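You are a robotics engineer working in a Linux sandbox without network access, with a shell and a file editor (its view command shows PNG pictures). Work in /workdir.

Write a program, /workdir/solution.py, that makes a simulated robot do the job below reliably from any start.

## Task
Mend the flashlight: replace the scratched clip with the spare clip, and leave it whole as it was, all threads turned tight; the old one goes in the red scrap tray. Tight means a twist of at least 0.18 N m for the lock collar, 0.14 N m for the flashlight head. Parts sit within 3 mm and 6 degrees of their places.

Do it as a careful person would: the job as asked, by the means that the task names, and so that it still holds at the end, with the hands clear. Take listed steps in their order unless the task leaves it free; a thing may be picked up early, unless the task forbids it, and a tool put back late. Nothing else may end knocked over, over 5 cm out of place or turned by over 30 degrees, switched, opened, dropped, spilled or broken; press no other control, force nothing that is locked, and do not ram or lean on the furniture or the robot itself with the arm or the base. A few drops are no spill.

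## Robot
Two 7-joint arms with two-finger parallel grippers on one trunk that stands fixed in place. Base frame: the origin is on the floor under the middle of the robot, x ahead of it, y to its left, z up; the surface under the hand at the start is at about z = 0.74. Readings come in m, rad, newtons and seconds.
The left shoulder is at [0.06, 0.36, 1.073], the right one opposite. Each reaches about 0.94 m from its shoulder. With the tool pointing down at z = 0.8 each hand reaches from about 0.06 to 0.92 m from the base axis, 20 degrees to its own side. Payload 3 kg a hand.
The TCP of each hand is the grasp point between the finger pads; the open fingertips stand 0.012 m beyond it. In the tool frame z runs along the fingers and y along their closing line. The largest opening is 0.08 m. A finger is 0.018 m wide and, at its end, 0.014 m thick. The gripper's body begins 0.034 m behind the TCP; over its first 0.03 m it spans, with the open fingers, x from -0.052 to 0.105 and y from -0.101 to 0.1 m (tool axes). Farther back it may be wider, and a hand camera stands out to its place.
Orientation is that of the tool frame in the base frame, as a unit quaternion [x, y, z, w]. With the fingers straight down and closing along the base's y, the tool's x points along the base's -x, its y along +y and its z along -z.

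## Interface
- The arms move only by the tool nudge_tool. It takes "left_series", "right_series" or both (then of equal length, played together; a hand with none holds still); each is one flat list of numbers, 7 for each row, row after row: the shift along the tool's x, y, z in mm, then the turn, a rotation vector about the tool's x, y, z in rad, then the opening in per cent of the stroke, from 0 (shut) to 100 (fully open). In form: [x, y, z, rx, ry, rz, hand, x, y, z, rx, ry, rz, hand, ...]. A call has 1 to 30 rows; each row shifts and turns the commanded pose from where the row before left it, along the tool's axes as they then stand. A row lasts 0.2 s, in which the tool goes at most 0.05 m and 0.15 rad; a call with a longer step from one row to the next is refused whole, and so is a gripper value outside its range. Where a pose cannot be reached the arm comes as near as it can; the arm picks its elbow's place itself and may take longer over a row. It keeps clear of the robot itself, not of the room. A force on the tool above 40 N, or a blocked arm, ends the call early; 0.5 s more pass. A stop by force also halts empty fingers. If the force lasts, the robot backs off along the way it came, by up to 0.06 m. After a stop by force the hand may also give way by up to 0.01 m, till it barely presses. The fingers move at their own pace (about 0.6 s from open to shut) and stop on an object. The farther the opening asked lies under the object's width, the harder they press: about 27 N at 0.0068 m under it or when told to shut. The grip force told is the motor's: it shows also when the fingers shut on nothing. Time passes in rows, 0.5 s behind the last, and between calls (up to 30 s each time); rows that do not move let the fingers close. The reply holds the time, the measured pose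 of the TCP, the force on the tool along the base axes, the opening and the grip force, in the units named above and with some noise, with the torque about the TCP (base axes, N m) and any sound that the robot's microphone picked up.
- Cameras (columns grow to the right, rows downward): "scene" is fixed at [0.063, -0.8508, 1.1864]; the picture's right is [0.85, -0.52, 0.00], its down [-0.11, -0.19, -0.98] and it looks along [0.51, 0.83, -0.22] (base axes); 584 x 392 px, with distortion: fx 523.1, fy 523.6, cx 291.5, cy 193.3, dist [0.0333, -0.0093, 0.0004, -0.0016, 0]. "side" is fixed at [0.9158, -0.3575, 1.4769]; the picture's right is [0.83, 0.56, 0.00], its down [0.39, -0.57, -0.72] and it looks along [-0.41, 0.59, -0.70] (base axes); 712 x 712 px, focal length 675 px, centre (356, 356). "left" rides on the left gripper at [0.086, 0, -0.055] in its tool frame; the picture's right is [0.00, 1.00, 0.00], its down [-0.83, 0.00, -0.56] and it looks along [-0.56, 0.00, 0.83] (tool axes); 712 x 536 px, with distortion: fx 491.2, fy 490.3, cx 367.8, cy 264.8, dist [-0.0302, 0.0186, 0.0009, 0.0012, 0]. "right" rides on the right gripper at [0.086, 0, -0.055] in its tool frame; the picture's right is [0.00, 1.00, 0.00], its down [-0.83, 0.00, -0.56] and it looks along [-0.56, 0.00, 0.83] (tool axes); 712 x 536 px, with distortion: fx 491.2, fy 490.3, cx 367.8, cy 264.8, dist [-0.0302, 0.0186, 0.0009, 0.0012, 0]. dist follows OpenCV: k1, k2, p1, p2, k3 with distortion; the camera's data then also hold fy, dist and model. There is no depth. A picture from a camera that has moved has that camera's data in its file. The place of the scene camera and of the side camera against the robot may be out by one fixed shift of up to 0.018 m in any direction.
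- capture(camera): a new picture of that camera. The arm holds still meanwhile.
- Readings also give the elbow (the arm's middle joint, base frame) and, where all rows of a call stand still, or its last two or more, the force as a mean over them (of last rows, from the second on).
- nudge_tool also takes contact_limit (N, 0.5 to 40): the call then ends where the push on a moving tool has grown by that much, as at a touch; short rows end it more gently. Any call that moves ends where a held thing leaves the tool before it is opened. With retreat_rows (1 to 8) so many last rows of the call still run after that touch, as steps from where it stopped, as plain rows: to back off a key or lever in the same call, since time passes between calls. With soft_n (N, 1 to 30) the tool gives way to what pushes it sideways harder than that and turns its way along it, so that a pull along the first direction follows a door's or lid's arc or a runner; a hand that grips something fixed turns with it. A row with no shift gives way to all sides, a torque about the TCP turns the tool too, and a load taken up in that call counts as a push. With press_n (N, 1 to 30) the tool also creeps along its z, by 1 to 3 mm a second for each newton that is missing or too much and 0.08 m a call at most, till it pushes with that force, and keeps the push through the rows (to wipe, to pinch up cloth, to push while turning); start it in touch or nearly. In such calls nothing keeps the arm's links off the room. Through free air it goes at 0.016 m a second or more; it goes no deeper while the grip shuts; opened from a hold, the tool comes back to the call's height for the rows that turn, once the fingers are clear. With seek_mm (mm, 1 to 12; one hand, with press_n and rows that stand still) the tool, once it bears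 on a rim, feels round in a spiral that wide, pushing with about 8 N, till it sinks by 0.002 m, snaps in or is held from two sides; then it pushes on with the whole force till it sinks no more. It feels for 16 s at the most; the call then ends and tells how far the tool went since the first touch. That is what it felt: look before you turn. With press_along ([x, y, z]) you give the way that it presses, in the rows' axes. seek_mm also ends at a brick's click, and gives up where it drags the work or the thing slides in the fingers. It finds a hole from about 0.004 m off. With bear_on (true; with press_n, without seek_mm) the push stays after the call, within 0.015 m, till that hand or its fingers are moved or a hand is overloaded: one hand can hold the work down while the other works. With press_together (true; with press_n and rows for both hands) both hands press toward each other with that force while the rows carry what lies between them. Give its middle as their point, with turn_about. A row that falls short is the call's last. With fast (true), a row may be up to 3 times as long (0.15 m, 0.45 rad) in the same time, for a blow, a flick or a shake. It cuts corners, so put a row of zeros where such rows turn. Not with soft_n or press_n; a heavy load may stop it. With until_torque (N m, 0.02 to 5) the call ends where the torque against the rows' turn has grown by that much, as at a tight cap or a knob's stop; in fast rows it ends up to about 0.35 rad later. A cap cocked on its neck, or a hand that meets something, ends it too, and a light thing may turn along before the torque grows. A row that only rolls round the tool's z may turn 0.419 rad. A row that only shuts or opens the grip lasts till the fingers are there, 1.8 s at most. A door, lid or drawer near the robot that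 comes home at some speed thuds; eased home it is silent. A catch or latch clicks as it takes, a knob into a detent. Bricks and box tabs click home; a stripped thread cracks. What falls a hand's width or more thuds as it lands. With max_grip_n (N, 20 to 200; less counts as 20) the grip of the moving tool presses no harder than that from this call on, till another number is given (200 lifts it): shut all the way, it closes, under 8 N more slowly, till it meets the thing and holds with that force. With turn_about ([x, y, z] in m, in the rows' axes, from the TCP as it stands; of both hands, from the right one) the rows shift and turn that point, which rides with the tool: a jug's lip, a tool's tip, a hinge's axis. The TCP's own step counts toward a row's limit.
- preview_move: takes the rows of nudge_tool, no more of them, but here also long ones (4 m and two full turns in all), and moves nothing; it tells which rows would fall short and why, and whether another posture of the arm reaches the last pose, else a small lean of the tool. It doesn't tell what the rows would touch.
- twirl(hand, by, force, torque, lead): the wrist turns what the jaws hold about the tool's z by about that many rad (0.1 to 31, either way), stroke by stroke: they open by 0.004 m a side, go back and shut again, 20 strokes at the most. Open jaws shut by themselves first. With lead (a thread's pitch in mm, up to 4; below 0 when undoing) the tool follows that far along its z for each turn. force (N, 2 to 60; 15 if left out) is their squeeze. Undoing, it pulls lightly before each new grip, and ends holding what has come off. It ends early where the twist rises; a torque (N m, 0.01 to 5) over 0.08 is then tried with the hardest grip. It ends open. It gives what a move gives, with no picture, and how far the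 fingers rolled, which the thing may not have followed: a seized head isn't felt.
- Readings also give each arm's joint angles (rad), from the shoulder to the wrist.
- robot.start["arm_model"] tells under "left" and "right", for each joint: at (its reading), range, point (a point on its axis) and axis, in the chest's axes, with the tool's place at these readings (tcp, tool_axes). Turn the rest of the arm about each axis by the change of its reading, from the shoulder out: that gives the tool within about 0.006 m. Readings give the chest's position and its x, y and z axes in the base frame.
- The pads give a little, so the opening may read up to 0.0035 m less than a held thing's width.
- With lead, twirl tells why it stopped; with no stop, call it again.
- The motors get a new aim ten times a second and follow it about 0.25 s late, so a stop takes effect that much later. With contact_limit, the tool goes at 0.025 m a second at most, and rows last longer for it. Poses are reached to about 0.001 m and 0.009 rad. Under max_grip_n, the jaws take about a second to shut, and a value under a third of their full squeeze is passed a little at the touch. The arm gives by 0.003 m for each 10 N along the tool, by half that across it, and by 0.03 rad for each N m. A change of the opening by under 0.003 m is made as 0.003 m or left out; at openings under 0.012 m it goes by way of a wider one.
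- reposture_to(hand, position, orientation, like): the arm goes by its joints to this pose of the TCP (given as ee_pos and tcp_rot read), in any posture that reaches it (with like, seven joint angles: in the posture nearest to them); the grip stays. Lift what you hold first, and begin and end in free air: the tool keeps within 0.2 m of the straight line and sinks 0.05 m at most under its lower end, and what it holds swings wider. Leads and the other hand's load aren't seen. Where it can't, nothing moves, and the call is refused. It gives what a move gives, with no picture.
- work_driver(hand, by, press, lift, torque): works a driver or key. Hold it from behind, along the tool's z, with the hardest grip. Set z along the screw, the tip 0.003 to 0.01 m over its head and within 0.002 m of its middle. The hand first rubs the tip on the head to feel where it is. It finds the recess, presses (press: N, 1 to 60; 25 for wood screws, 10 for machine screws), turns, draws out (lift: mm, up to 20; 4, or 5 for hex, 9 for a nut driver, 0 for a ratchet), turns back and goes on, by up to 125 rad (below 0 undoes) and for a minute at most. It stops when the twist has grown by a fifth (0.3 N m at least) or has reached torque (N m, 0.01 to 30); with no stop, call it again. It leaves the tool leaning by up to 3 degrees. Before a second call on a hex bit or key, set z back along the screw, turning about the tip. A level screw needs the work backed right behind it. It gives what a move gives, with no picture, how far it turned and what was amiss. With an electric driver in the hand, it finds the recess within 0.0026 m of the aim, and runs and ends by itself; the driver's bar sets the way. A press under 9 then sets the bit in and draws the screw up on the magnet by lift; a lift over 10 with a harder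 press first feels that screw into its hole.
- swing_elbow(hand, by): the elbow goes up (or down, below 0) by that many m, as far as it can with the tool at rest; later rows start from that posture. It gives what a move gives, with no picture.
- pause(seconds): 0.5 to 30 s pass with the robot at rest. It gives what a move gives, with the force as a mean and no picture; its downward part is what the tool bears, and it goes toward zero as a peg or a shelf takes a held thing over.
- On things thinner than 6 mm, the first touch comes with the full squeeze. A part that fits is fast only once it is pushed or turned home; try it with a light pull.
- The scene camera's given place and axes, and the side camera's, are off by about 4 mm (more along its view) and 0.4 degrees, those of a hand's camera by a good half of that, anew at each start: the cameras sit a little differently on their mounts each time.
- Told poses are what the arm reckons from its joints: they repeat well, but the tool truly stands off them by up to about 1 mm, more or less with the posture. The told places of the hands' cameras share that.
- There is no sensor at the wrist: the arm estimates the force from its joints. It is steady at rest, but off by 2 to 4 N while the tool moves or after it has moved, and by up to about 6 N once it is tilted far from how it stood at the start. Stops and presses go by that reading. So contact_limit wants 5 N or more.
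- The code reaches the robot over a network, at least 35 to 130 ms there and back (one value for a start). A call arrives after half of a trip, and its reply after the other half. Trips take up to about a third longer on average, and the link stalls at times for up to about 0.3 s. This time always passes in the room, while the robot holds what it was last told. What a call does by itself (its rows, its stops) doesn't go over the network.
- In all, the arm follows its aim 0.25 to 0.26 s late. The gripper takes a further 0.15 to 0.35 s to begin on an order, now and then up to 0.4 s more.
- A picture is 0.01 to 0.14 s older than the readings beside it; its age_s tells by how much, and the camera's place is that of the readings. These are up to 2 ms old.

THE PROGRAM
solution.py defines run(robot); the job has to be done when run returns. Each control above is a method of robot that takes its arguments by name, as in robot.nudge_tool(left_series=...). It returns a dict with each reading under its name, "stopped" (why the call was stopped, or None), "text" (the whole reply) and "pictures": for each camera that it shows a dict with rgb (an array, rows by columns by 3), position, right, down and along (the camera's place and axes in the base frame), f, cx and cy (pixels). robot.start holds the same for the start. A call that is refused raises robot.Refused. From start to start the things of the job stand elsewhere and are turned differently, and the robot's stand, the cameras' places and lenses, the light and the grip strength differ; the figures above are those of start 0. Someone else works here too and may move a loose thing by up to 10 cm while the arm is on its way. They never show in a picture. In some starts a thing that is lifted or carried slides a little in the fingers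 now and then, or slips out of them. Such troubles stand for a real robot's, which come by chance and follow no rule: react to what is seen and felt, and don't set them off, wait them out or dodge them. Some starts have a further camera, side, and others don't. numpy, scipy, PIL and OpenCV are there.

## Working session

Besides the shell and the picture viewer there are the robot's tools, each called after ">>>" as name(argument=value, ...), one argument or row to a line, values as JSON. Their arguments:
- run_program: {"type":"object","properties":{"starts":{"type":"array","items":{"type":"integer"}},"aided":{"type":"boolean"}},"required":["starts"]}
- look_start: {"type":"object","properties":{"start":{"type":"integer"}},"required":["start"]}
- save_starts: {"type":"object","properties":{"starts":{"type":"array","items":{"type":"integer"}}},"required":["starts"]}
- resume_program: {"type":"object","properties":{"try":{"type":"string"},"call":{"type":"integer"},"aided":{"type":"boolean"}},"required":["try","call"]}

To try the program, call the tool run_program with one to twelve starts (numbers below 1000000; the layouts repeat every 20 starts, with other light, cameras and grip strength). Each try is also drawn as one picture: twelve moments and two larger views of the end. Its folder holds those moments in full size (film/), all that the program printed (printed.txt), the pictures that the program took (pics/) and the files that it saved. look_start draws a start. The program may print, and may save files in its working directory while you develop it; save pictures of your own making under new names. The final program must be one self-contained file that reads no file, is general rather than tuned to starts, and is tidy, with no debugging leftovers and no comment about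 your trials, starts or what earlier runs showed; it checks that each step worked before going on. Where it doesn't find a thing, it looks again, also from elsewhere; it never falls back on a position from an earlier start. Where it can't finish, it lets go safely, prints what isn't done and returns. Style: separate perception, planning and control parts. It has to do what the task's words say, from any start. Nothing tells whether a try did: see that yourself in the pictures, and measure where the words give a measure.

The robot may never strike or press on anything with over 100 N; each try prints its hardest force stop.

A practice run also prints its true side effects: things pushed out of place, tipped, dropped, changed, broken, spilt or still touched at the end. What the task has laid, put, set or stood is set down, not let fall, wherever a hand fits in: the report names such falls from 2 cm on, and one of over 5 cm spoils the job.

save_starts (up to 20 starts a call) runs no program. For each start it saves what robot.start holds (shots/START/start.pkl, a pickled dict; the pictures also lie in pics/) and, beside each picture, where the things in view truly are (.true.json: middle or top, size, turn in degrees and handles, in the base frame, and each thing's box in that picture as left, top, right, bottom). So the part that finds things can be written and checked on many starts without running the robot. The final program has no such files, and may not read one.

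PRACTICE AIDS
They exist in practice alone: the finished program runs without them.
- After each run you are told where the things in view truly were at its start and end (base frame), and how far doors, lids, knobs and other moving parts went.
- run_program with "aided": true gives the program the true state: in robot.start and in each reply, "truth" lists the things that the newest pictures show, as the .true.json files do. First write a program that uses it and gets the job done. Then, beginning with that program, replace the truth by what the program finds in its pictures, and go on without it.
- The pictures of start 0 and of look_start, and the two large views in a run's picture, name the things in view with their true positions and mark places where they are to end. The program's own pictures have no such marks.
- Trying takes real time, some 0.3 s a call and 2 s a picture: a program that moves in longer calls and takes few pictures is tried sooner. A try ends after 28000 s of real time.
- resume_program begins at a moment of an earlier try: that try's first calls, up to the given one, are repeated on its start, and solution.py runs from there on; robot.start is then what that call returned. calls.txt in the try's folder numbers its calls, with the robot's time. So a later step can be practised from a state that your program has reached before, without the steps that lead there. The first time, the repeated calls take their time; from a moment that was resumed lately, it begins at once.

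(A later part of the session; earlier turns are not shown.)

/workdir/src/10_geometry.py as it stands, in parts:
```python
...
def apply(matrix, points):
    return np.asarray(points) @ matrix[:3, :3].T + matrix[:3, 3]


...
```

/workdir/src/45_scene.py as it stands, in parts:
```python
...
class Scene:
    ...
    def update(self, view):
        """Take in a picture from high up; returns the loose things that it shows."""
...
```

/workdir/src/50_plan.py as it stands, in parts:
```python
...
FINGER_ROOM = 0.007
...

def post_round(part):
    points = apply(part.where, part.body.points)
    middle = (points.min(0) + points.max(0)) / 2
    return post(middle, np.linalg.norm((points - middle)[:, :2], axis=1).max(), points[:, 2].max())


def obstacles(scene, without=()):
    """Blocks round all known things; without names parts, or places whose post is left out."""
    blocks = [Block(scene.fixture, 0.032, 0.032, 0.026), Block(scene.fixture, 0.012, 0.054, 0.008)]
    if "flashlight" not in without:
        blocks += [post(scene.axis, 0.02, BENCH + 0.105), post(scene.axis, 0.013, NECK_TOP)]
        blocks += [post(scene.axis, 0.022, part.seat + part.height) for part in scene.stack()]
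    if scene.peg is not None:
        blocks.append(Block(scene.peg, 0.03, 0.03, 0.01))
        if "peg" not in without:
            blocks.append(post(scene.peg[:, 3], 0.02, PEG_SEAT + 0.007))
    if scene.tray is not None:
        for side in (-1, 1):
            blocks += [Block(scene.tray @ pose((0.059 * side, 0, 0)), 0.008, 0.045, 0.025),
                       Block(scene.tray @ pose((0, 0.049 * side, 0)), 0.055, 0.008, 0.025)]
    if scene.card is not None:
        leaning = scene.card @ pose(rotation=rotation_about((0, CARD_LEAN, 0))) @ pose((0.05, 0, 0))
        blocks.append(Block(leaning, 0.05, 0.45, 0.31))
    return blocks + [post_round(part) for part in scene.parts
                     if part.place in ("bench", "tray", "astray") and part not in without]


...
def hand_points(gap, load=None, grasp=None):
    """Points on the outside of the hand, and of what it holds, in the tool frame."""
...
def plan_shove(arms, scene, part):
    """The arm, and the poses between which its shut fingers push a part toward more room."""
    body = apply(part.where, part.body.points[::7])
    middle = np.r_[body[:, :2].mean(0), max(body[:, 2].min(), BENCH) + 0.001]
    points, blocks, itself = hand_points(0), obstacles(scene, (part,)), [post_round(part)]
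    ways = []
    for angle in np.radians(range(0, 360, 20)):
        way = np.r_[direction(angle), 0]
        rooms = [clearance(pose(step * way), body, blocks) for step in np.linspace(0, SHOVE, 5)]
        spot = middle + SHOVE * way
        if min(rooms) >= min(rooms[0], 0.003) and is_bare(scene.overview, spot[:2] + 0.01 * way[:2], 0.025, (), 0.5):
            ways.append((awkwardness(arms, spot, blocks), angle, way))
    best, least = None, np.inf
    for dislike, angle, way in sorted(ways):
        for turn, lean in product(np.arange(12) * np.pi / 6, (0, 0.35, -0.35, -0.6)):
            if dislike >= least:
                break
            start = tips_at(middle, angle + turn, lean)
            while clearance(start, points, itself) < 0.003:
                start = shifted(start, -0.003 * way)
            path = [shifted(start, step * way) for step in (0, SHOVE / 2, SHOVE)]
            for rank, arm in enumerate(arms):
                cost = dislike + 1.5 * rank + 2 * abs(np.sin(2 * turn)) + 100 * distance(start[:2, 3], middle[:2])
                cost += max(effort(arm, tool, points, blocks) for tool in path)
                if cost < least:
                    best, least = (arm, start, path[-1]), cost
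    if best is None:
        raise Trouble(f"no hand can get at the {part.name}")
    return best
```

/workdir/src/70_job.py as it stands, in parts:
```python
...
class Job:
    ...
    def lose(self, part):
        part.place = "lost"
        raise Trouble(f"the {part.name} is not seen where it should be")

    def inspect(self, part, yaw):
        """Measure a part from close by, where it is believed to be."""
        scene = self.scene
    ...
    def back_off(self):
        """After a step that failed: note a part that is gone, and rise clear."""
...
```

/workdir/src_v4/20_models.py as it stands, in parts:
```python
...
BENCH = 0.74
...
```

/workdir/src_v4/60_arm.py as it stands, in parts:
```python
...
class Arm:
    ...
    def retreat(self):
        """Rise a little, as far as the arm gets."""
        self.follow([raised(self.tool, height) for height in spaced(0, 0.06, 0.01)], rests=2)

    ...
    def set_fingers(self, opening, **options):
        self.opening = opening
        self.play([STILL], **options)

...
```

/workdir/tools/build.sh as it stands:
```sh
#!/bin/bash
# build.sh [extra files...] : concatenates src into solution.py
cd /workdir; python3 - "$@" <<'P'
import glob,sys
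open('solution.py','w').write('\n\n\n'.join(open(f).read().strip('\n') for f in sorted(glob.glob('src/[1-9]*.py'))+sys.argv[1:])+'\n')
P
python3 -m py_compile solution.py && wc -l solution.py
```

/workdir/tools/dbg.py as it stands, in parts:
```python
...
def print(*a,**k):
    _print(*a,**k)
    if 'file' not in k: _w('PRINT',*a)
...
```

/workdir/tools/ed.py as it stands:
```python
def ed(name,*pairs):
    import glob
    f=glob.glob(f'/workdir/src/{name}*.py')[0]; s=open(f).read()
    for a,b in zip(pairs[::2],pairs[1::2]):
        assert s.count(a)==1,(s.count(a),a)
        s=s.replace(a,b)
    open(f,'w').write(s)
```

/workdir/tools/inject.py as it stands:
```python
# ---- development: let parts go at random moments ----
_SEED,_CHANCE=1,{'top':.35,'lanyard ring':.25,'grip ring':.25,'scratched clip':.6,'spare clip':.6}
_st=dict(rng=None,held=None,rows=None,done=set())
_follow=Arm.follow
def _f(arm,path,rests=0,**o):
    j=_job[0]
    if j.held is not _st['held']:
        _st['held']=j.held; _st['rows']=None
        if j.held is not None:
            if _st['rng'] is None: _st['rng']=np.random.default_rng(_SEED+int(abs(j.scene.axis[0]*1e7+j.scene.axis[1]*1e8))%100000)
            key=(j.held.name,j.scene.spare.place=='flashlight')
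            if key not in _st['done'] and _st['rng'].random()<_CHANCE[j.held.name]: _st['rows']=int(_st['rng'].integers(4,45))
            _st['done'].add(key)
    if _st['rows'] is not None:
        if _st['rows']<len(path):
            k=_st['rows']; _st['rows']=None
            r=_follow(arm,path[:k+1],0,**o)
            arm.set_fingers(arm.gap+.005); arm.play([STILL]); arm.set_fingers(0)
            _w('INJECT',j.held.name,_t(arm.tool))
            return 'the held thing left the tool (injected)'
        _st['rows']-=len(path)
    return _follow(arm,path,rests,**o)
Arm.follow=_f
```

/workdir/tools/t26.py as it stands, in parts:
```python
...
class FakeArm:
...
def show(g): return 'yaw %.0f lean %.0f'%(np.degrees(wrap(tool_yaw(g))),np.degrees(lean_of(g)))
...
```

```bash
cd /workdir/tools; python3 - <<'E'
from ed import ed
ed('50',
'''def post_round(part):
    points = apply(part.where, part.body.points)
    middle''','''def post_round(points):
    middle''',
'''    return blocks + [post_round(part) for part in scene.parts
''','''    return blocks + [post_round(apply(part.where, part.body.points)) for part in scene.parts
''',
'''    middle = np.r_[body[:, :2].mean(0), max(body[:, 2].min(), BENCH) + 0.001]
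    points, blocks, itself = hand_points(0), obstacles(scene, (part,)), [post_round(part)]
''','''    level = max(body[:, 2].min(), body[:, 2].max() - 0.03, BENCH) + 0.001
    upper = body[body[:, 2] > level]
    middle = np.r_[upper[:, :2].mean(0), level]
    points, blocks, itself = hand_points(0), obstacles(scene, (part,)), [post_round(upper)]
''')
ed('70','''        part.place = "lost"
        self.back_off()

    def comes_off''','''        part.place = "lost"
        arm.retreat()
        arm.set_fingers(part.width + 2 * FINGER_ROOM)

    def comes_off''')
s=open('inject.py').read()
s=s.replace("_SEED,_CHANCE=1,{'top':.35,'lanyard ring':.25,'grip ring':.25,'scratched clip':.6,'spare clip':.6}","_SEED,_CHANCE=2,{'top':(0,.7),'lanyard ring':(0,.4),'grip ring':(0,.6),'scratched clip':(.6,0),'spare clip':(1,1)}\nMOST_TROUBLES=10")
s=s.replace("_CHANCE[j.held.name]","_CHANCE[j.held.name][key[1]]").replace("integers(4,45)","integers(2,45)")
open('inject.py','w').write(s)
E
cat inject.py | head -4; cat > t48.py <<'E'
from t28 import *
arms=[FakeArm('left'),FakeArm('right')]
v,sc=L('026_start39',37); sc.update(v)
a,s,e=plan_shove(arms,sc,sc.spare); print(a.side,s[:3,3].round(3),e[:3,3].round(3),show(s))
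E
python3 t48.py; cd ..; tools/build.sh tools/dbg.py tools/inject.py
```

```text
# ---- development: let parts go at random moments ----
_SEED,_CHANCE=2,{'top':(0,.7),'lanyard ring':(0,.4),'grip ring':(0,.6),'scratched clip':(.6,0),'spare clip':(1,1)}
MOST_TROUBLES=10
_st=dict(rng=None,held=None,rows=None,done=set())
right [ 0.701 -0.197  0.785] [ 0.641 -0.197  0.785] yaw 90 lean 20
2046 solution.py
```

>>> run_program(
  starts=[46,47,48,49,50,51,52,53,54,55,56,57],
  aided=true,
)

```text
start 46: the program ran to its end; ended at 503 s after 300 calls; force stops 0; side effects: none; picture: runs/027_start46/film.png
truly, at the start (base frame, m): flashlight barrel middle [0.605, 0.02, 0.809], turned -90.0 degrees; spare clip middle [0.548, -0.113, 0.79], turned -67.0 degrees; grip ring middle [0.605, 0.02, 0.853], turned -90.0 degrees; lanyard ring middle [0.605, 0.015, 0.86], turned -90.0 degrees; lamp module middle [0.605, 0.02, 0.879], turned -90.0 degrees; lock collar middle [0.605, 0.02, 0.871], turned -90.0 degrees; flashlight head middle [0.605, 0.02, 0.887], turned -90.0 degrees; scratched clip middle [0.603, 0.02, 0.819], turned -90.0 degrees; red scrap tray top [0.691, -0.005, 0.744], turned 100.0 degrees; clip peg middle [0.55, -0.112, 0.781], turned -67.0 degrees; scrap tray middle [0.691, -0.005, 0.752], turned 100.0 degrees
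truly, at the end (base frame, m): flashlight barrel middle [0.605, 0.02, 0.809], turned -91.0 degrees; spare clip middle [0.603, 0.019, 0.819], turned -90.0 degrees; grip ring middle [0.605, 0.02, 0.853], turned -90.0 degrees; lanyard ring middle [0.605, 0.015, 0.86], turned -90.0 degrees; lamp module middle [0.605, 0.02, 0.879], turned 132.0 degrees; lock collar middle [0.605, 0.02, 0.871], turned 134.0 degrees; flashlight head middle [0.605, 0.02, 0.887], turned 134.0 degrees; scratched clip middle [0.682, -0.011, 0.748], turned -54.0 degrees; red scrap tray top [0.691, -0.004, 0.744], turned 99.0 degrees; clip peg middle [0.55, -0.112, 0.781], turned -67.0 degrees; scrap tray middle [0.691, -0.004, 0.752], turned 99.0 degrees; short ruler middle [0.707, -0.535, 0.826], turned -90.0 degrees; leaflet middle [0.862, -0.027, 0.873], turned -89.0 degrees
Trying again: the scratched clip slipped out.
Trying again: the spare clip slipped out.
Trying again: the left arm was stopped: the held thing left the tool (injected).
The flashlight is mended.

start 47: the program ran to its end; ended at 670 s after 368 calls; force stops 0; side effects: none; picture: runs/027_start47/film.png
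truly, at the start (base frame, m): flashlight barrel middle [0.755, 0.12, 0.809], turned -90.0 degrees; spare clip middle [0.798, -0.049, 0.79], turned -82.0 degrees; grip ring middle [0.755, 0.12, 0.853], turned -90.0 degrees; lanyard ring middle [0.755, 0.115, 0.86], turned -90.0 degrees; lamp module middle [0.755, 0.12, 0.879], turned -90.0 degrees; lock collar middle [0.755, 0.12, 0.871], turned -90.0 degrees; flashlight head middle [0.755, 0.12, 0.887], turned -90.0 degrees; scratched clip middle [0.753, 0.12, 0.819], turned -90.0 degrees; red scrap tray top [0.66, -0.03, 0.744], turned -90.0 degrees; scrap tray middle [0.66, -0.03, 0.752], turned -90.0 degrees; clip peg middle [0.8, -0.049, 0.781], turned -82.0 degrees; short ruler middle [0.857, -0.435, 0.826], turned -90.0 degrees; plinth middle [0.88, -0.275, 0.754], turned -97.0 degrees; plinth middle [0.865, -0.345, 0.754], turned -86.0 degrees
truly, at the end (base frame, m): flashlight barrel middle [0.755, 0.12, 0.809], turned -91.0 degrees; spare clip middle [0.752, 0.12, 0.819], turned -92.0 degrees; grip ring middle [0.756, 0.121, 0.853], turned -89.0 degrees; lanyard ring middle [0.755, 0.114, 0.86], turned -95.0 degrees; lamp module middle [0.755, 0.12, 0.879], turned 39.0 degrees; lock collar middle [0.755, 0.12, 0.871], turned 35.0 degrees; flashlight head middle [0.755, 0.12, 0.887], turned 35.0 degrees; scratched clip middle [0.662, -0.03, 0.746], turned 90.0 degrees; red scrap tray top [0.661, -0.03, 0.744], turned -90.0 degrees; scrap tray middle [0.661, -0.03, 0.752], turned -90.0 degrees; clip peg middle [0.816, -0.043, 0.781], turned -64.0 degrees
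Trying again: the left arm was stopped: the held thing left the tool (injected).
Trying again: the spare clip met something above the neck.
Trying again: the left arm was stopped: the held thing left the tool (injected).
Trying again: the left arm was stopped: the held thing left the tool (injected).
The flashlight is mended.

start 48: the program ran to its end; ended at 823 s after 480 calls; force stops 0; side effects: none; picture: runs/027_start48/film.png
truly, at the start (base frame, m): flashlight barrel middle [0.755, 0.02, 0.809], turned -90.0 degrees; spare clip middle [0.796, -0.178, 0.79], turned -120.0 degrees; grip ring middle [0.755, 0.02, 0.853], turned -90.0 degrees; lanyard ring middle [0.755, 0.015, 0.86], turned -90.0 degrees; lamp module middle [0.755, 0.02, 0.879], turned -90.0 degrees; lock collar middle [0.755, 0.02, 0.871], turned -90.0 degrees; flashlight head middle [0.755, 0.02, 0.887], turned -90.0 degrees; scratched clip middle [0.753, 0.02, 0.819], turned -90.0 degrees; red scrap tray top [0.66, -0.13, 0.744], turned -90.0 degrees
truly, at the end (base frame, m): flashlight barrel middle [0.755, 0.02, 0.809], turned -91.0 degrees; spare clip middle [0.753, 0.02, 0.819], turned -93.0 degrees; grip ring middle [0.755, 0.019, 0.853], turned -93.0 degrees; lanyard ring middle [0.755, 0.015, 0.86], turned -92.0 degrees; lamp module middle [0.755, 0.019, 0.879], turned -118.0 degrees; lock collar middle [0.755, 0.02, 0.871], turned -108.0 degrees; flashlight head middle [0.755, 0.02, 0.887], turned -108.0 degrees; scratched clip middle [0.679, -0.113, 0.763], turned -142.0 degrees; red scrap tray top [0.66, -0.13, 0.744], turned -90.0 degrees; scrap tray middle [0.66, -0.13, 0.752], turned -90.0 degrees; clip peg middle [0.798, -0.179, 0.781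], turned -120.0 degrees
Trying again: the left arm was stopped: the held thing left the tool (injected).
Trying again: the spare clip slipped out.
Trying again: the left arm was stopped: the held thing left the tool (injected).
The flashlight is mended.

start 49: the program ran to its end; ended at 519 s after 293 calls; force stops 0; side effects: none; picture: runs/027_start49/film.png
truly, at the start (base frame, m): flashlight barrel middle [0.755, 0.17, 0.809], turned -90.0 degrees; spare clip middle [0.836, 0.057, 0.79], turned -127.0 degrees; grip ring middle [0.755, 0.17, 0.853], turned -90.0 degrees; lanyard ring middle [0.755, 0.165, 0.86], turned -90.0 degrees; lamp module middle [0.755, 0.17, 0.879], turned -90.0 degrees; lock collar middle [0.755, 0.17, 0.871], turned -90.0 degrees; flashlight head middle [0.755, 0.17, 0.887], turned -90.0 degrees; scratched clip middle [0.753, 0.17, 0.819], turned -90.0 degrees; red scrap tray top [0.66, 0.02, 0.744], turned -90.0 degrees; scrap tray middle [0.66, 0.02, 0.752], turned -90.0 degrees; clip peg middle [0.838, 0.056, 0.781], turned -127.0 degrees
truly, at the end (base frame, m): flashlight barrel middle [0.755, 0.17, 0.809], turned -91.0 degrees; spare clip middle [0.753, 0.169, 0.819], turned -90.0 degrees; grip ring middle [0.755, 0.17, 0.853], turned -92.0 degrees; lanyard ring middle [0.754, 0.165, 0.86], turned -90.0 degrees; lamp module middle [0.755, 0.17, 0.879], turned 22.0 degrees; lock collar middle [0.755, 0.17, 0.871], turned 21.0 degrees; flashlight head middle [0.755, 0.17, 0.887], turned 21.0 degrees; scratched clip middle [0.668, 0.02, 0.746], turned 90.0 degrees; red scrap tray top [0.661, 0.02, 0.744], turned -90.0 degrees; scrap tray middle [0.661, 0.02, 0.752], turned -90.0 degrees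; clip peg middle [0.838, 0.056, 0.781], turned -127.0 degrees
Trying again: the left arm was stopped: the held thing left the tool (injected).
Trying again: the top met something above the neck.
The flashlight is mended.

start 50: the program ran to its end; ended at 849 s after 377 calls; force stops 0; side effects: old clip was dropped, not set down; picture: runs/027_start50/film.png
truly, at the start (base frame, m): flashlight barrel middle [0.755, 0.07, 0.809], turned -90.0 degrees; spare clip middle [0.81, -0.082, 0.79], turned -103.0 degrees; grip ring middle [0.755, 0.07, 0.853], turned -90.0 degrees; lanyard ring middle [0.755, 0.065, 0.86], turned -90.0 degrees; lamp module middle [0.755, 0.07, 0.879], turned -90.0 degrees; lock collar middle [0.755, 0.07, 0.871], turned -90.0 degrees; flashlight head middle [0.755, 0.07, 0.887], turned -90.0 degrees; scratched clip middle [0.753, 0.07, 0.819], turned -90.0 degrees; red scrap tray top [0.66, -0.08, 0.744], turned -90.0 degrees; scrap tray middle [0.66, -0.08, 0.752], turned -90.0 degrees
truly, at the end (base frame, m): flashlight barrel middle [0.755, 0.07, 0.809], turned -89.0 degrees; spare clip middle [0.81, -0.082, 0.79], turned -103.0 degrees; grip ring middle [0.675, 0.208, 0.744], turned -84.0 degrees; lanyard ring middle [0.659, 0.122, 0.743], turned -172.0 degrees; lamp module middle [0.784, 0.177, 0.756], turned -51.0 degrees; lock collar middle [0.784, 0.177, 0.748], turned -50.0 degrees; flashlight head middle [0.784, 0.177, 0.765], turned -50.0 degrees; scratched clip middle [0.742, -0.112, 0.756], turned -123.0 degrees; red scrap tray top [0.66, -0.081, 0.744], turned -91.0 degrees
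Trying again: the left arm was stopped: the held thing left the tool (injected).
Stopped: the scratched clip could not be put on the tray. Not done: lay the scratched clip in the tray; fit the spare clip; put back the grip ring; put back the lanyard ring; put back the top; screw the top tight; see that the scratched clip is still in the tray; see that clip and lanyard eye point as they did.

start 51: the program ran to its end; ended at 804 s after 356 calls; force stops 0; side effects: none; picture: runs/027_start51/film.png
truly, at the start (base frame, m): flashlight barrel middle [0.705, 0.12, 0.809], turned -90.0 degrees; spare clip middle [0.787, -0.03, 0.79], turned -89.0 degrees; grip ring middle [0.705, 0.12, 0.853], turned -90.0 degrees; lanyard ring middle [0.705, 0.115, 0.86], turned -90.0 degrees; lamp module middle [0.705, 0.12, 0.879], turned -90.0 degrees; lock collar middle [0.705, 0.12, 0.871], turned -90.0 degrees; flashlight head middle [0.705, 0.12, 0.887], turned -90.0 degrees; scratched clip middle [0.703, 0.12, 0.819], turned -90.0 degrees; red scrap tray top [0.598, 0.119, 0.744], turned -151.0 degrees; scrap tray middle [0.598, 0.119, 0.752], turned -151.0 degrees
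truly, at the end (base frame, m): flashlight barrel middle [0.705, 0.12, 0.809], turned -89.0 degrees; spare clip middle [0.787, -0.03, 0.79], turned -89.0 degrees; grip ring middle [0.59, 0.239, 0.744], turned 159.0 degrees; lanyard ring middle [0.705, 0.283, 0.743], turned 33.0 degrees; lamp module middle [0.782, 0.203, 0.756], turned 68.0 degrees; lock collar middle [0.782, 0.204, 0.748], turned 69.0 degrees; flashlight head middle [0.782, 0.204, 0.765], turned 69.0 degrees; scratched clip middle [0.565, 0.201, 0.773], turned 110.0 degrees; red scrap tray top [0.598, 0.118, 0.744], turned -152.0 degrees
Trying again: the scratched clip keeps changing its place.
Trying again: the right arm was stopped: the held thing left the tool (injected).
Trying again: no hand can get at the scratched clip.
Trying again: no hand can get at the scratched clip.
Trying again: no hand can get at the scratched clip.
Trying again: no hand can get at the scratched clip.
Trying again: no hand can get at the scratched clip.
Trying again: no hand can get at the scratched clip.
Trying again: no hand can get at the scratched clip.
Stopped: no hand can get at the scratched clip. Not done: lay the scratched clip in the tray; fit the spare clip; put back the grip ring; put back the lanyard ring; put back the top; screw the top tight; see that the scratched clip is still in the tray; see that clip and lanyard eye point as they did.

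start 52: the program ran to its end; ended at 433 s after 215 calls; force stops 0; side effects: none; picture: runs/027_start52/film.png
truly, at the start (base frame, m): flashlight barrel middle [0.655, 0.02, 0.809], turned -90.0 degrees; spare clip middle [0.72, -0.044, 0.79], turned -99.0 degrees; grip ring middle [0.655, 0.02, 0.853], turned -90.0 degrees; lanyard ring middle [0.655, 0.015, 0.86], turned -90.0 degrees; lamp module middle [0.655, 0.02, 0.879], turned -90.0 degrees; lock collar middle [0.655, 0.02, 0.871], turned -90.0 degrees; flashlight head middle [0.655, 0.02, 0.887], turned -90.0 degrees; scratched clip middle [0.653, 0.02, 0.819], turned -90.0 degrees; red scrap tray top [0.611, -0.13, 0.744], turned -8.0 degrees; scrap tray middle [0.611, -0.13, 0.752], turned -8.0 degrees
truly, at the end (base frame, m): flashlight barrel middle [0.655, 0.02, 0.809], turned -89.0 degrees; spare clip middle [0.812, 0.055, 0.744], turned -48.0 degrees; grip ring middle [0.69, 0.15, 0.744], turned 95.0 degrees; lanyard ring middle [0.525, 0.055, 0.743], turned 20.0 degrees; lamp module middle [0.6, 0.115, 0.756], turned -9.0 degrees; lock collar middle [0.6, 0.115, 0.748], turned -9.0 degrees; flashlight head middle [0.6, 0.115, 0.765], turned -8.0 degrees; scratched clip middle [0.613, -0.123, 0.746], turned 165.0 degrees; red scrap tray top [0.611, -0.13, 0.744], turned -8.0 degrees
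Trying again: the left arm was stopped: the held thing left the tool (injected).
Trying again: no hand can get at the spare clip.
Trying again: no hand can get at the spare clip.
Trying again: no hand can get at the spare clip.
Trying again: no hand can get at the spare clip.
Trying again: no hand can get at the spare clip.
Trying again: no hand can get at the spare clip.
Trying again: no hand can get at the spare clip.
Trying again: no hand can get at the spare clip.
Stopped: no hand can get at the spare clip. Not done: fit the spare clip; put back the grip ring; put back the lanyard ring; put back the top; screw the top tight; see that the scratched clip is still in the tray; see that clip and lanyard eye point as they did.

start 53: the program ran to its end; ended at 475 s after 257 calls; force stops 1, the hardest at 45 N; side effects: none; picture: runs/027_start53/film.png
truly, at the start (base frame, m): flashlight barrel middle [0.755, 0.02, 0.809], turned -90.0 degrees; spare clip middle [0.861, -0.119, 0.79], turned -127.0 degrees; grip ring middle [0.755, 0.02, 0.853], turned -90.0 degrees; lanyard ring middle [0.755, 0.015, 0.86], turned -90.0 degrees; lamp module middle [0.755, 0.02, 0.879], turned -90.0 degrees; lock collar middle [0.755, 0.02, 0.871], turned -90.0 degrees; flashlight head middle [0.755, 0.02, 0.887], turned -90.0 degrees; scratched clip middle [0.753, 0.02, 0.819], turned -90.0 degrees; red scrap tray top [0.716, -0.144, 0.744], turned -99.0 degrees; scrap tray middle [0.716, -0.144, 0.752], turned -99.0 degrees
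truly, at the end (base frame, m): flashlight barrel middle [0.739, 0.168, 0.758], turned -163.0 degrees; spare clip middle [0.736, 0.179, 0.759], turned -162.0 degrees; grip ring middle [0.726, 0.211, 0.76], turned -162.0 degrees; lanyard ring middle [0.718, 0.218, 0.758], turned -163.0 degrees; lamp module middle [0.717, 0.239, 0.759], turned 17.0 degrees; lock collar middle [0.719, 0.231, 0.76], turned 16.0 degrees; flashlight head middle [0.714, 0.246, 0.76], turned 16.0 degrees; scratched clip middle [0.723, -0.148, 0.746], turned 74.0 degrees; red scrap tray top [0.717, -0.145, 0.744], turned -99.0 degrees; clip peg middle [0.862, -0.121, 0.781], turned -127.0 degrees; scrap tray middle [0.717, -0.145, 0.752], turned -99.0 degrees; leaflet middle [1.061, -0.088, 0.873], turned -89.0 degrees
Trying again: the right arm was stopped: the held thing left the tool (injected).
Trying again: the left arm was stopped: the held thing left the tool (injected).
Trying again: the neck of the barrel is not seen.
Trying again: the neck of the barrel is not seen.
Trying again: the neck of the barrel is not seen.
Trying again: the neck of the barrel is not seen.
Trying again: the neck of the barrel is not seen.
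Trying again: the neck of the barrel is not seen.
Trying again: the neck of the barrel is not seen.
Trying again: the neck of the barrel is not seen.
Stopped: the neck of the barrel is not seen. Not done: put back the top; screw the top tight; see that the scratched clip is still in the tray; see that clip and lanyard eye point as they did.

start 54: the program ran to its end; ended at 641 s after 367 calls; force stops 0; side effects: none; picture: runs/027_start54/film.png
truly, at the start (base frame, m): flashlight barrel middle [0.755, 0.07, 0.809], turned -90.0 degrees; spare clip middle [0.707, -0.156, 0.79], turned -96.0 degrees; grip ring middle [0.755, 0.07, 0.853], turned -90.0 degrees; lanyard ring middle [0.755, 0.065, 0.86], turned -90.0 degrees; lamp module middle [0.755, 0.07, 0.879], turned -90.0 degrees; lock collar middle [0.755, 0.07, 0.871], turned -90.0 degrees; flashlight head middle [0.755, 0.07, 0.887], turned -90.0 degrees; scratched clip middle [0.753, 0.07, 0.819], turned -90.0 degrees; red scrap tray top [0.681, -0.028, 0.744], turned -126.0 degrees; clip peg middle [0.709, -0.156, 0.781], turned -96.0 degrees; scrap tray middle [0.681, -0.028, 0.752], turned -126.0 degrees; short ruler middle [0.857, -0.485, 0.826], turned -90.0 degrees
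truly, at the end (base frame, m): flashlight barrel middle [0.755, 0.07, 0.809], turned -91.0 degrees; spare clip middle [0.752, 0.07, 0.819], turned -94.0 degrees; grip ring middle [0.754, 0.07, 0.853], turned -94.0 degrees; lanyard ring middle [0.755, 0.065, 0.86], turned -96.0 degrees; lamp module middle [0.755, 0.07, 0.879], turned -7.0 degrees; lock collar middle [0.755, 0.07, 0.871], turned -13.0 degrees; flashlight head middle [0.755, 0.07, 0.887], turned -13.0 degrees; scratched clip middle [0.687, -0.033, 0.746], turned 59.0 degrees; red scrap tray top [0.682, -0.029, 0.744], turned -126.0 degrees; scrap tray middle [0.682, -0.029, 0.752], turned -126.0 degrees; clip peg middle [0.709, -0.156, 0.781], turned -96.0 degrees; leaflet middle [0.989, 0.037, 0.873], turned -89.0 degrees
Trying again: the left arm was stopped: the held thing left the tool (injected).
Trying again: the left arm was stopped: the held thing left the tool (injected).
The flashlight is mended.

start 55: the program ran to its end; ended at 664 s after 364 calls; force stops 0; side effects: old clip was dropped, not set down; picture: runs/027_start55/film.png
truly, at the start (base frame, m): flashlight barrel middle [0.755, 0.07, 0.809], turned -90.0 degrees; spare clip middle [0.794, -0.058, 0.79], turned -51.0 degrees; grip ring middle [0.755, 0.07, 0.853], turned -90.0 degrees; lanyard ring middle [0.755, 0.065, 0.86], turned -90.0 degrees; lamp module middle [0.755, 0.07, 0.879], turned -90.0 degrees; lock collar middle [0.755, 0.07, 0.871], turned -90.0 degrees; flashlight head middle [0.755, 0.07, 0.887], turned -90.0 degrees; scratched clip middle [0.753, 0.07, 0.819], turned -90.0 degrees; red scrap tray top [0.686, -0.044, 0.744], turned -92.0 degrees; scrap tray middle [0.686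, -0.044, 0.752], turned -92.0 degrees; short ruler middle [0.857, -0.485, 0.826], turned -90.0 degrees; clip peg middle [0.795, -0.057, 0.781], turned -51.0 degrees; plinth middle [0.88, -0.325, 0.754], turned -97.0 degrees; plinth middle [0.865, -0.395, 0.754], turned -86.0 degrees
truly, at the end (base frame, m): flashlight barrel middle [0.755, 0.07, 0.809], turned -91.0 degrees; spare clip middle [0.753, 0.07, 0.819], turned -91.0 degrees; grip ring middle [0.756, 0.069, 0.853], turned -91.0 degrees; lanyard ring middle [0.755, 0.065, 0.86], turned -91.0 degrees; lamp module middle [0.755, 0.07, 0.879], turned -87.0 degrees; lock collar middle [0.755, 0.07, 0.871], turned -81.0 degrees; flashlight head middle [0.755, 0.07, 0.887], turned -81.0 degrees; scratched clip middle [0.695, -0.075, 0.763], turned -99.0 degrees; red scrap tray top [0.687, -0.045, 0.744], turned -91.0 degrees; scrap tray middle [0.687, -0.045, 0.752], turned -91.0 degrees; clip peg middle [0.795, -0.057, 0.781], turned -51.0 degrees
Trying again: the left arm was stopped: the held thing left the tool (injected).
Trying again: the right arm was stopped: the held thing left the tool (injected).
Trying again: the left arm was stopped: the held thing left the tool (injected).
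The flashlight is mended.

start 56: the program ran to its end; ended at 678 s after 356 calls; force stops 0; side effects: none; picture: runs/027_start56/film.png
truly, at the start (base frame, m): flashlight barrel middle [0.755, 0.07, 0.809], turned -90.0 degrees; spare clip middle [0.759, -0.143, 0.79], turned -75.0 degrees; grip ring middle [0.755, 0.07, 0.853], turned -90.0 degrees; lanyard ring middle [0.755, 0.065, 0.86], turned -90.0 degrees; lamp module middle [0.755, 0.07, 0.879], turned -90.0 degrees; lock collar middle [0.755, 0.07, 0.871], turned -90.0 degrees; flashlight head middle [0.755, 0.07, 0.887], turned -90.0 degrees; scratched clip middle [0.753, 0.07, 0.819], turned -90.0 degrees; red scrap tray top [0.66, -0.08, 0.744], turned -90.0 degrees; clip peg middle [0.761, -0.143, 0.781], turned -75.0 degrees; short ruler middle [0.857, -0.485, 0.826], turned -90.0 degrees; scrap tray middle [0.66, -0.08, 0.752], turned -90.0 degrees
truly, at the end (base frame, m): flashlight barrel middle [0.755, 0.07, 0.809], turned -91.0 degrees; spare clip middle [0.753, 0.07, 0.819], turned -91.0 degrees; grip ring middle [0.755, 0.069, 0.853], turned -85.0 degrees; lanyard ring middle [0.756, 0.065, 0.86], turned -89.0 degrees; lamp module middle [0.755, 0.07, 0.879], turned -140.0 degrees; lock collar middle [0.755, 0.07, 0.871], turned -143.0 degrees; flashlight head middle [0.755, 0.07, 0.887], turned -143.0 degrees; scratched clip middle [0.668, -0.08, 0.746], turned 89.0 degrees; red scrap tray top [0.661, -0.08, 0.744], turned -90.0 degrees; scrap tray middle [0.661, -0.08, 0.752], turned -90.0 degrees; clip peg middle [0.761, -0.143, 0.781], turned -75.0 degrees; leaflet middle [1.004, 0.044, 0.873], turned -102.0 degrees
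Trying again: the spare clip slipped out.
Trying again: the left arm was stopped: the held thing left the tool (injected).
The flashlight is mended.

start 57: the program ran to its end; ended at 1096 s after 527 calls; force stops 0; side effects: size plinth1 tipped; size plinth1 was pushed out of place; picture: runs/027_start57/film.png
truly, at the start (base frame, m): flashlight barrel middle [0.705, -0.03, 0.809], turned -90.0 degrees; spare clip middle [0.77, -0.19, 0.79], turned -108.0 degrees; grip ring middle [0.705, -0.03, 0.853], turned -90.0 degrees; lanyard ring middle [0.705, -0.035, 0.86], turned -90.0 degrees; lamp module middle [0.705, -0.03, 0.879], turned -90.0 degrees; lock collar middle [0.705, -0.03, 0.871], turned -90.0 degrees; flashlight head middle [0.705, -0.03, 0.887], turned -90.0 degrees; scratched clip middle [0.703, -0.03, 0.819], turned -90.0 degrees; red scrap tray top [0.791, 0.016, 0.744], turned 105.0 degrees; clip peg middle [0.772, -0.19, 0.781], turned -108.0 degrees
truly, at the end (base frame, m): flashlight barrel middle [0.705, -0.03, 0.809], turned -90.0 degrees; spare clip middle [0.704, -0.029, 0.819], turned -92.0 degrees; grip ring middle [0.705, -0.03, 0.853], turned -11.0 degrees; lanyard ring middle [0.705, -0.035, 0.86], turned -92.0 degrees; lamp module middle [0.652, 0.186, 0.76], turned 173.0 degrees; lock collar middle [0.651, 0.186, 0.77], turned 137.0 degrees; flashlight head middle [0.651, 0.186, 0.753], turned 136.0 degrees; scratched clip middle [0.793, 0.003, 0.774], turned 147.0 degrees; red scrap tray top [0.791, 0.016, 0.744], turned 105.0 degrees
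Trying again: the scratched clip slipped out.
Trying again: the spare clip met something above the neck.
Trying again: the right arm was stopped: the held thing left the tool (injected).
Trying again: the right arm was stopped: the held thing left the tool (injected).
Trying again: the top met something above the neck.
Trying again: the top is nowhere to be seen.
Trying again: no hand can get at the top.
Trying again: the fingers did not close on the top.
Trying again: the fingers did not close on the top.
Trying again: no hand can get at the top.
Trying again: the fingers did not close on the top.
Trying again: the fingers did not close on the top.
Trying again: the top is nowhere to be seen.
Stopped: the fingers did not close on the top. Not done: put back the top; screw the top tight; see that the scratched clip is still in the tray; see that clip and lanyard eye point as they did.
```

```bash
cd /workdir; grep -n 'INJECT' runs/027_start53/log.txt; awk '/INJECT top/{p=1} p' runs/027_start53/log.txt | grep -v 'find_part\|find_tray' | cut -c1-190 | head -60
```

```text
206:INJECT spare clip [754.2 20.0 911.1] y18.5 l24.4
313:INJECT top [754.6 19.0 912.1] y44.8 l10.1
INJECT top [754.6 19.0 912.1] y44.8 l10.1
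PRINT Trying again: the left arm was stopped: the held thing left the tool (injected).
#208 t382 l retreat<back_off [754.2 18.6 971.9] y44.8 l10.2 gap39.1 G39 Fz -2.5 Tz 0.14  
#209 t385 l travel<look_down_on<overviews<survey [645.0 1.1 1114.0] y-0.3 l11.2 gap38.1 G36 Fz -2.0 Tz 0.07  
      look v049 #210 look_down_on<overviews<survey flashlight head [0.641, 0.001, 1.093] y34.0 t6
      choose_place ('flashlight', '[755.1 19.5 863.0] y-90.0 t0.0', 'tool', '[754.4 20.2 897.5] y-45.1 l10.2')
#211 t389 l travel<put_on_flashlight<put [736.6 3.4 971.9] y-45.0 l10.0 gap38.1 G36 Fz -2.0 Tz 0.17  
      look v050 #212 check_load<put_on_flashlight<put flashlight head [0.739, 0.002, 0.95] y-10.0 t14
      fit_grasp top sup 0.40 change mm [1.2 0.4 3.2] deg [-0.1  1.3  0.3] -> [737.0 3.5 934.0] y-90.1 t1.5
      measure_axis (False, array([755.1,  19.5]))
PRINT Trying again: the neck of the barrel is not seen.
#213 t392 l retreat<back_off [736.4 3.4 1031.5] y-45.0 l10.0 gap38.1 G36 Fz -2.4 Tz 0.1  
#214 t395 l travel<look_down_on<overviews<survey [646.3 1.5 1114.3] y-0.2 l11.5 gap38.1 G37 Fz -2.4 Tz 0.07  
      look v051 #215 look_down_on<overviews<survey flashlight head [0.641, 0.001, 1.093] y34.0 t8
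      choose_place ('flashlight', '[755.1 19.5 863.0] y-90.0 t0.0', 'tool', '[754.4 20.2 897.5] y-45.1 l10.2')
#216 t398 l travel<put_on_flashlight<put [736.5 2.5 971.3] y-44.9 l9.9 gap38.1 G36 Fz -2.2 Tz 0.17  
      look v052 #217 check_load<put_on_flashlight<put flashlight head [0.739, 0.001, 0.95] y-9.0 t13
      fit_grasp top sup 0.41 change mm [1.3 0.3 3.3] deg [-0.1  1.5  0.2] -> [736.7 2.5 933.4] y-90.0 t1.7
      measure_axis (False, array([755.1,  19.5]))
PRINT Trying again: the neck of the barrel is not seen.
#218 t401 l retreat<back_off [735.8 2.7 1031.3] y-44.9 l9.9 gap38.1 G36 Fz -3.0 Tz 0.21  
#219 t404 l travel<look_down_on<overviews<survey [645.6 1.5 1113.7] y-0.2 l11.2 gap38.1 G36 Fz -1.6 Tz 0.06  
      look v053 #220 look_down_on<overviews<survey flashlight head [0.641, 0.001, 1.092] y34.0 t8
      choose_place ('flashlight', '[755.1 19.5 863.0] y-90.0 t0.0', 'tool', '[754.4 20.2 897.5] y-45.1 l10.2')
#221 t408 l travel<put_on_flashlight<put [736.5 2.4 971.7] y-45.0 l10.2 gap38.1 G36 Fz -1.4 Tz 0.27  
      look v054 #222 check_load<put_on_flashlight<put flashlight head [0.739, 0.001, 0.95] y-9.0 t14
      fit_grasp top sup 0.35 change mm [1.3 0.3 3.3] deg [-0.1  1.5  0.2] -> [736.8 2.3 933.7] y-90.1 t1.5
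      measure_axis (False, array([755.1,  19.5]))
PRINT Trying again: the neck of the barrel is not seen.
#223 t411 l retreat<back_off [736.6 2.6 1031.7] y-45.0 l10.2 gap38.1 G36 Fz -3.1 Tz 0.17  
#224 t414 l travel<look_down_on<overviews<survey [645.6 0.8 1114.5] y-0.3 l11.1 gap38.1 G36 Fz -3.1 Tz 0.01  
      look v055 #225 look_down_on<overviews<survey flashlight head [0.641, 0.001, 1.093] y34.0 t8
      choose_place ('flashlight', '[755.1 19.5 863.0] y-90.0 t0.0', 'tool', '[754.4 20.2 897.5] y-45.1 l10.2')
#226 t417 l travel<put_on_flashlight<put [736.1 2.9 970.8] y-45.0 l9.9 gap38.1 G36 Fz -2.3 Tz 0.23  
      look v056 #227 check_load<put_on_flashlight<put flashlight head [0.738, 0.001, 0.949] y-9.0 t13
      fit_grasp top sup 0.37 change mm [1.2 0.4 3.4] deg [-0.1  1.5  0.3] -> [736.3 2.8 932.7] y-90.2 t1.7
      measure_axis (False, array([755.1,  19.5]))
PRINT Trying again: the neck of the barrel is not seen.
#228 t420 l retreat<back_off [736.1 2.8 1030.8] y-45.0 l9.9 gap38.1 G35 Fz -3.0 Tz 0.13  
#229 t423 l travel<look_down_on<overviews<survey [645.1 1.3 1114.1] y-0.4 l11.3 gap38.1 G36 Fz -2.8 Tz 0.14  
      look v057 #230 look_down_on<overviews<survey flashlight head [0.64, 0.001, 1.093] y34.0 t8
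      choose_place ('flashlight', '[755.1 19.5 863.0] y-90.0 t0.0', 'tool', '[754.4 20.2 897.5] y-45.1 l10.2')
#231 t426 l travel<put_on_flashlight<put [737.1 2.8 971.6] y-44.9 l10.2 gap38.1 G36 Fz -2.1 Tz 0.1  
      look v058 #232 check_load<put_on_flashlight<put flashlight head [0.74, 0.001, 0.95] y-9.0 t13
      fit_grasp top sup 0.42 change mm [1.3 0.4 3.4] deg [-0.1  1.6  0.2] -> [737.5 2.8 933.5] y-89.8 t1.5
      measure_axis (False, array([755.1,  19.5]))
PRINT Trying again: the neck of the barrel is not seen.
#233 t429 l retreat<back_off [737.2 3.2 1031.0] y-44.9 l10.2 gap38.1 G36 Fz -2.3 Tz 0.17  
#234 t432 l travel<look_down_on<overviews<survey [646.1 0.5 1114.5] y-0.3 l11.5 gap38.1 G36 Fz -1.3 Tz 0.01  
      look v059 #235 look_down_on<overviews<survey flashlight head [0.641, 0.0, 1.093] y35.0 t8
      choose_place ('flashlight', '[755.1 19.5 863.0] y-90.0 t0.0', 'tool', '[754.4 20.2 897.5] y-45.1 l10.2')
#236 t436 l travel<put_on_flashlight<put [736.2 3.3 971.1] y-44.8 l10.2 gap38.1 G36 Fz -1.1 Tz 0.24  
      look v060 #237 check_load<put_on_flashlight<put flashlight head [0.739, 0.002, 0.95] y-9.0 t13
      fit_grasp top sup 0.43 change mm [1.1 0.4 3.5] deg [-0.1  1.2  0.3] -> [736.8 3.2 932.9] y-89.9 t1.1
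      measure_axis (False, array([755.1,  19.5]))
PRINT Trying again: the neck of the barrel is not seen.
#238 t438 l retreat<back_off [736.2 3.4 1032.0] y-44.8 l10.2 gap38.1 G36 Fz -3.1 Tz 0.08  
#239 t441 l travel<look_down_on<overviews<survey [646.0 1.6 1114.0] y-0.4 l11.0 gap38.1 G36 Fz -3.5 Tz 0.0  
      look v061 #240 look_down_on<overviews<survey flashlight head [0.641, 0.001, 1.093] y35.0 t8
      choose_place ('flashlight', '[755.1 19.5 863.0] y-90.0 t0.0', 'tool', '[754.4 20.2 897.5] y-45.1 l10.2')
```

```bash
cd /workdir; grep 'INJECT\|PRINT\|locate\|plan_\|choose_place\|STOP' runs/027_start57/log.txt | awk '/INJECT/{p=1} p' | cut -c1-170
```

```text
INJECT scratched clip [773.5 11.8 845.5] y-164.6 l10.5
PRINT Trying again: the scratched clip slipped out.
      plan_pick ('spare clip', 'right', '[-0.0 -0.0 6.3] y0.0 l0.0', 'world', '[772.6 -189.9 822.3] y-18.6 l0.0')
      choose_place ('flashlight', '[705.1 -30.5 845.0] y-0.4 t0.0', 'tool', '[705.4 -30.6 851.4] y-0.2 l0.4')
      choose_place ('flashlight', '[705.3 -30.5 845.0] y-0.4 t0.0', 'tool', '[706.0 -30.6 851.1] y-0.2 l0.6')
INJECT spare clip [706.1 -31.0 895.6] y-0.1 l0.5
PRINT Trying again: the spare clip met something above the neck.
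      plan_pick ('grip ring', 'right', '[0.0 0.0 12.3] y15.0 l0.0', 'world', '[550.2 10.5 752.3] y-40.0 l0.0')
      choose_place ('flashlight', '[705.3 -30.5 849.0] y-0.4 t0.0', 'tool', '[705.9 -30.5 861.8] y14.3 l0.3')
INJECT grip ring [712.1 -54.5 949.4] y14.4 l0.3
PRINT Trying again: the right arm was stopped: the held thing left the tool (injected).
      locate ('grip ring', '[708.5 -210.5 740.4] y0.5 t2.0', 0.9)
      plan_pick ('grip ring', 'right', '[-0.7 -0.2 13.7] y15.0 l10.0', 'world', '[708.4 -209.7 753.7] y15.5 l10.0')
      choose_place ('flashlight', '[705.1 -30.6 849.0] y-0.4 t0.0', 'tool', '[704.9 -30.6 862.9] y14.7 l10.1')
      choose_place ('flashlight', '[705.4 -30.7 849.0] y-0.4 t0.0', 'tool', '[704.6 -30.9 862.7] y14.8 l10.3')
#178 t323 r lower<set_down<thread_on<put_on_flashlight<put [704.1 -30.3 863.2] y15.1 l10.4 gap42.0 G32 Fz 0.5 Tz -0.12 STOP the force on the tool changed by as much as wa
      plan_pick ('lanyard ring', 'right', '[0.0 0.0 12.7] y90.0 l0.0', 'world', '[596.8 83.1 752.7] y-1.5 l0.0')
      choose_place ('flashlight', '[705.3 -30.4 857.0] y1.0 t0.0', 'tool', '[705.3 -30.3 869.9] y91.4 l0.0')
INJECT lanyard ring [673.8 -21.9 940.2] y84.3 l0.2
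PRINT Trying again: the right arm was stopped: the held thing left the tool (injected).
      locate ('lanyard ring', '[586.6 0.4 740.4] y80.3 t0.8', 0.87)
      plan_pick ('lanyard ring', 'left', '[0.3 0.6 14.1] y-118.0 l10.0', 'world', '[585.5 0.9 754.1] y-36.9 l10.0')
      choose_place ('flashlight', '[704.3 -30.5 857.0] y1.0 t0.0', 'tool', '[704.4 -30.1 871.1] y-117.0 l9.9')
      choose_place ('flashlight', '[704.0 -30.1 857.0] y1.0 t0.0', 'tool', '[704.3 -29.5 871.0] y-116.8 l10.2')
#231 t427 l lower<set_down<thread_on<put_on_flashlight<put [704.9 -29.8 870.7] y-117.1 l10.1 gap33.0 G32 Fz -0.2 Tz 0.07 STOP the force on the tool changed by as much as 
      plan_pick ('top', 'left', '[0.0 0.0 33.0] y15.0 l0.0', 'world', '[598.5 -59.5 773.0] y14.6 l0.0')
      choose_place ('flashlight', '[704.3 -30.6 863.0] y0.0 t0.0', 'tool', '[704.6 -30.5 896.1] y14.7 l0.5')
      choose_place ('flashlight', '[704.4 -30.3 863.0] y0.0 t0.0', 'tool', '[704.6 -30.2 895.9] y14.7 l0.7')
INJECT top [704.6 -30.3 922.7] y14.8 l0.4
PRINT Trying again: the top met something above the neck.
      locate ('top', '[831.5 -408.9 761.7] y-89.1 t100.5', 0.65)
      plan_pick ('top', 'right', '[3.9 0.1 32.6] y1.5 l75.0', 'world', '[827.5 -441.4 759.6] y82.9 l25.5')
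      choose_place ('bench', '[590.4 -23.6 746.0] y118.8 t20.1', 'tool', '[594.2 -30.1 778.6] y120.0 l55.2')
#275 t518 r lower<set_down<put_on_bench<put [594.6 -29.5 777.8] y119.9 l55.1 gap36.1 G32 Fz 0.7 Tz -0.21 STOP the force on the tool changed by as much as was asked; the c
      locate ('top', '[570.3 -37.4 765.4] y-37.1 t99.5', 0.32)
      locate ('top', '[721.4 -44.0 721.9] y3.6 t4.1', 0.41)
      locate ('top', '[662.8 170.5 760.4] y-13.2 t84.4', 0.38)
      locate ('top', '[711.3 -17.0 757.2] y110.6 t90.4', 0.64)
      locate ('top', '[877.9 -74.9 193.5] y101.8 t87.5', 0.64)
      locate ('top', '[676.8 -62.9 768.8] y65.8 t91.1', 0.5)
      locate ('top', '[705.6 -90.0 761.9] y-179.0 t91.1', 0.41)
      locate ('top', '[415.5 -145.2 761.9] y-32.3 t90.6', 0.33)
      locate ('top', '[423.9 34.0 759.4] y28.6 t89.1', 0.31)
PRINT Trying again: the top is nowhere to be seen.
      locate ('top', '[614.8 -20.9 753.8] y3.7 t81.4', 0.41)
      locate ('top', '[625.8 177.7 759.8] y65.7 t92.9', 0.4)
      locate ('top', '[736.2 11.9 765.0] y6.7 t89.3', 0.37)
      locate ('top', '[711.3 -44.5 756.7] y-126.7 t91.1', 0.69)
      locate ('top', '[708.8 11.8 765.1] y-150.0 t86.0', 0.67)
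      plan_pick None
PRINT Trying again: no hand can get at the top.
      locate ('top', '[612.7 -21.0 758.8] y-149.3 t92.0', 0.57)
      plan_pick ('top', 'right', '[3.8 -0.0 33.4] y-0.0 l70.0', 'world', '[584.0 -38.2 761.4] y31.1 l22.0')
PRINT Trying again: the fingers did not close on the top.
      locate ('top', '[577.1 -40.4 757.6] y151.4 t89.0', 0.57)
      plan_pick ('top', 'right', '[4.0 0.1 29.7] y1.9 l90.0', 'world', '[601.5 -23.6 762.1] y-145.6 l1.0')
PRINT Trying again: the fingers did not close on the top.
      locate ('top', '[614.5 -20.4 754.1] y-27.3 t82.0', 0.4)
      locate ('top', '[626.1 176.0 759.5] y82.1 t92.2', 0.45)
      locate ('top', '[737.3 11.7 758.9] y-13.3 t89.9', 0.41)
      locate ('top', '[711.2 -44.7 756.8] y-125.7 t91.3', 0.69)
      locate ('top', '[707.6 18.4 761.0] y-130.8 t86.1', 0.67)
      plan_pick None
PRINT Trying again: no hand can get at the top.
      locate ('top', '[609.7 -18.7 759.6] y54.5 t88.7', 0.62)
      plan_pick ('top', 'right', '[3.6 -0.0 34.1] y-0.4 l65.0', 'world', '[582.2 -38.6 763.9] y35.8 l23.7')
PRINT Trying again: the fingers did not close on the top.
      locate ('top', '[576.3 -40.7 758.5] y110.9 t90.8', 0.6)
      plan_pick ('top', 'right', '[4.0 0.2 29.7] y2.9 l90.0', 'world', '[600.1 -22.8 762.1] y-143.1 l0.8')
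PRINT Trying again: the fingers did not close on the top.
      locate ('top', '[614.6 -19.4 753.7] y-8.7 t81.9', 0.38)
      locate ('top', '[624.7 179.4 759.9] y88.4 t90.7', 0.38)
      locate ('top', '[708.2 -78.0 750.8] y106.3 t94.4', 0.35)
      locate ('top', '[711.0 -42.2 757.9] y132.5 t90.9', 0.69)
      locate ('top', '[610.2 -16.3 756.0] y8.0 t88.7', 0.37)
      locate ('top', '[701.9 -88.3 761.9] y142.5 t97.6', 0.4)
      locate ('top', '[519.5 -89.7 651.6] y72.8 t88.9', 0.39)
      locate ('top', '[525.4 38.2 536.7] y-81.8 t83.1', 0.59)
      locate ('top', '[633.9 201.2 756.1] y114.8 t80.4', 0.4)
PRINT Trying again: the top is nowhere to be seen.
      locate ('top', '[609.7 -18.1 759.5] y-8.0 t88.4', 0.55)
      plan_pick ('top', 'right', '[3.6 0.1 34.1] y1.5 l65.0', 'world', '[582.3 -38.2 764.1] y36.3 l23.4')
PRINT Stopped: the fingers did not close on the top. Not done: put back the top; screw the top tight; see that the scratched clip is still in the tray; see that clip and 
```

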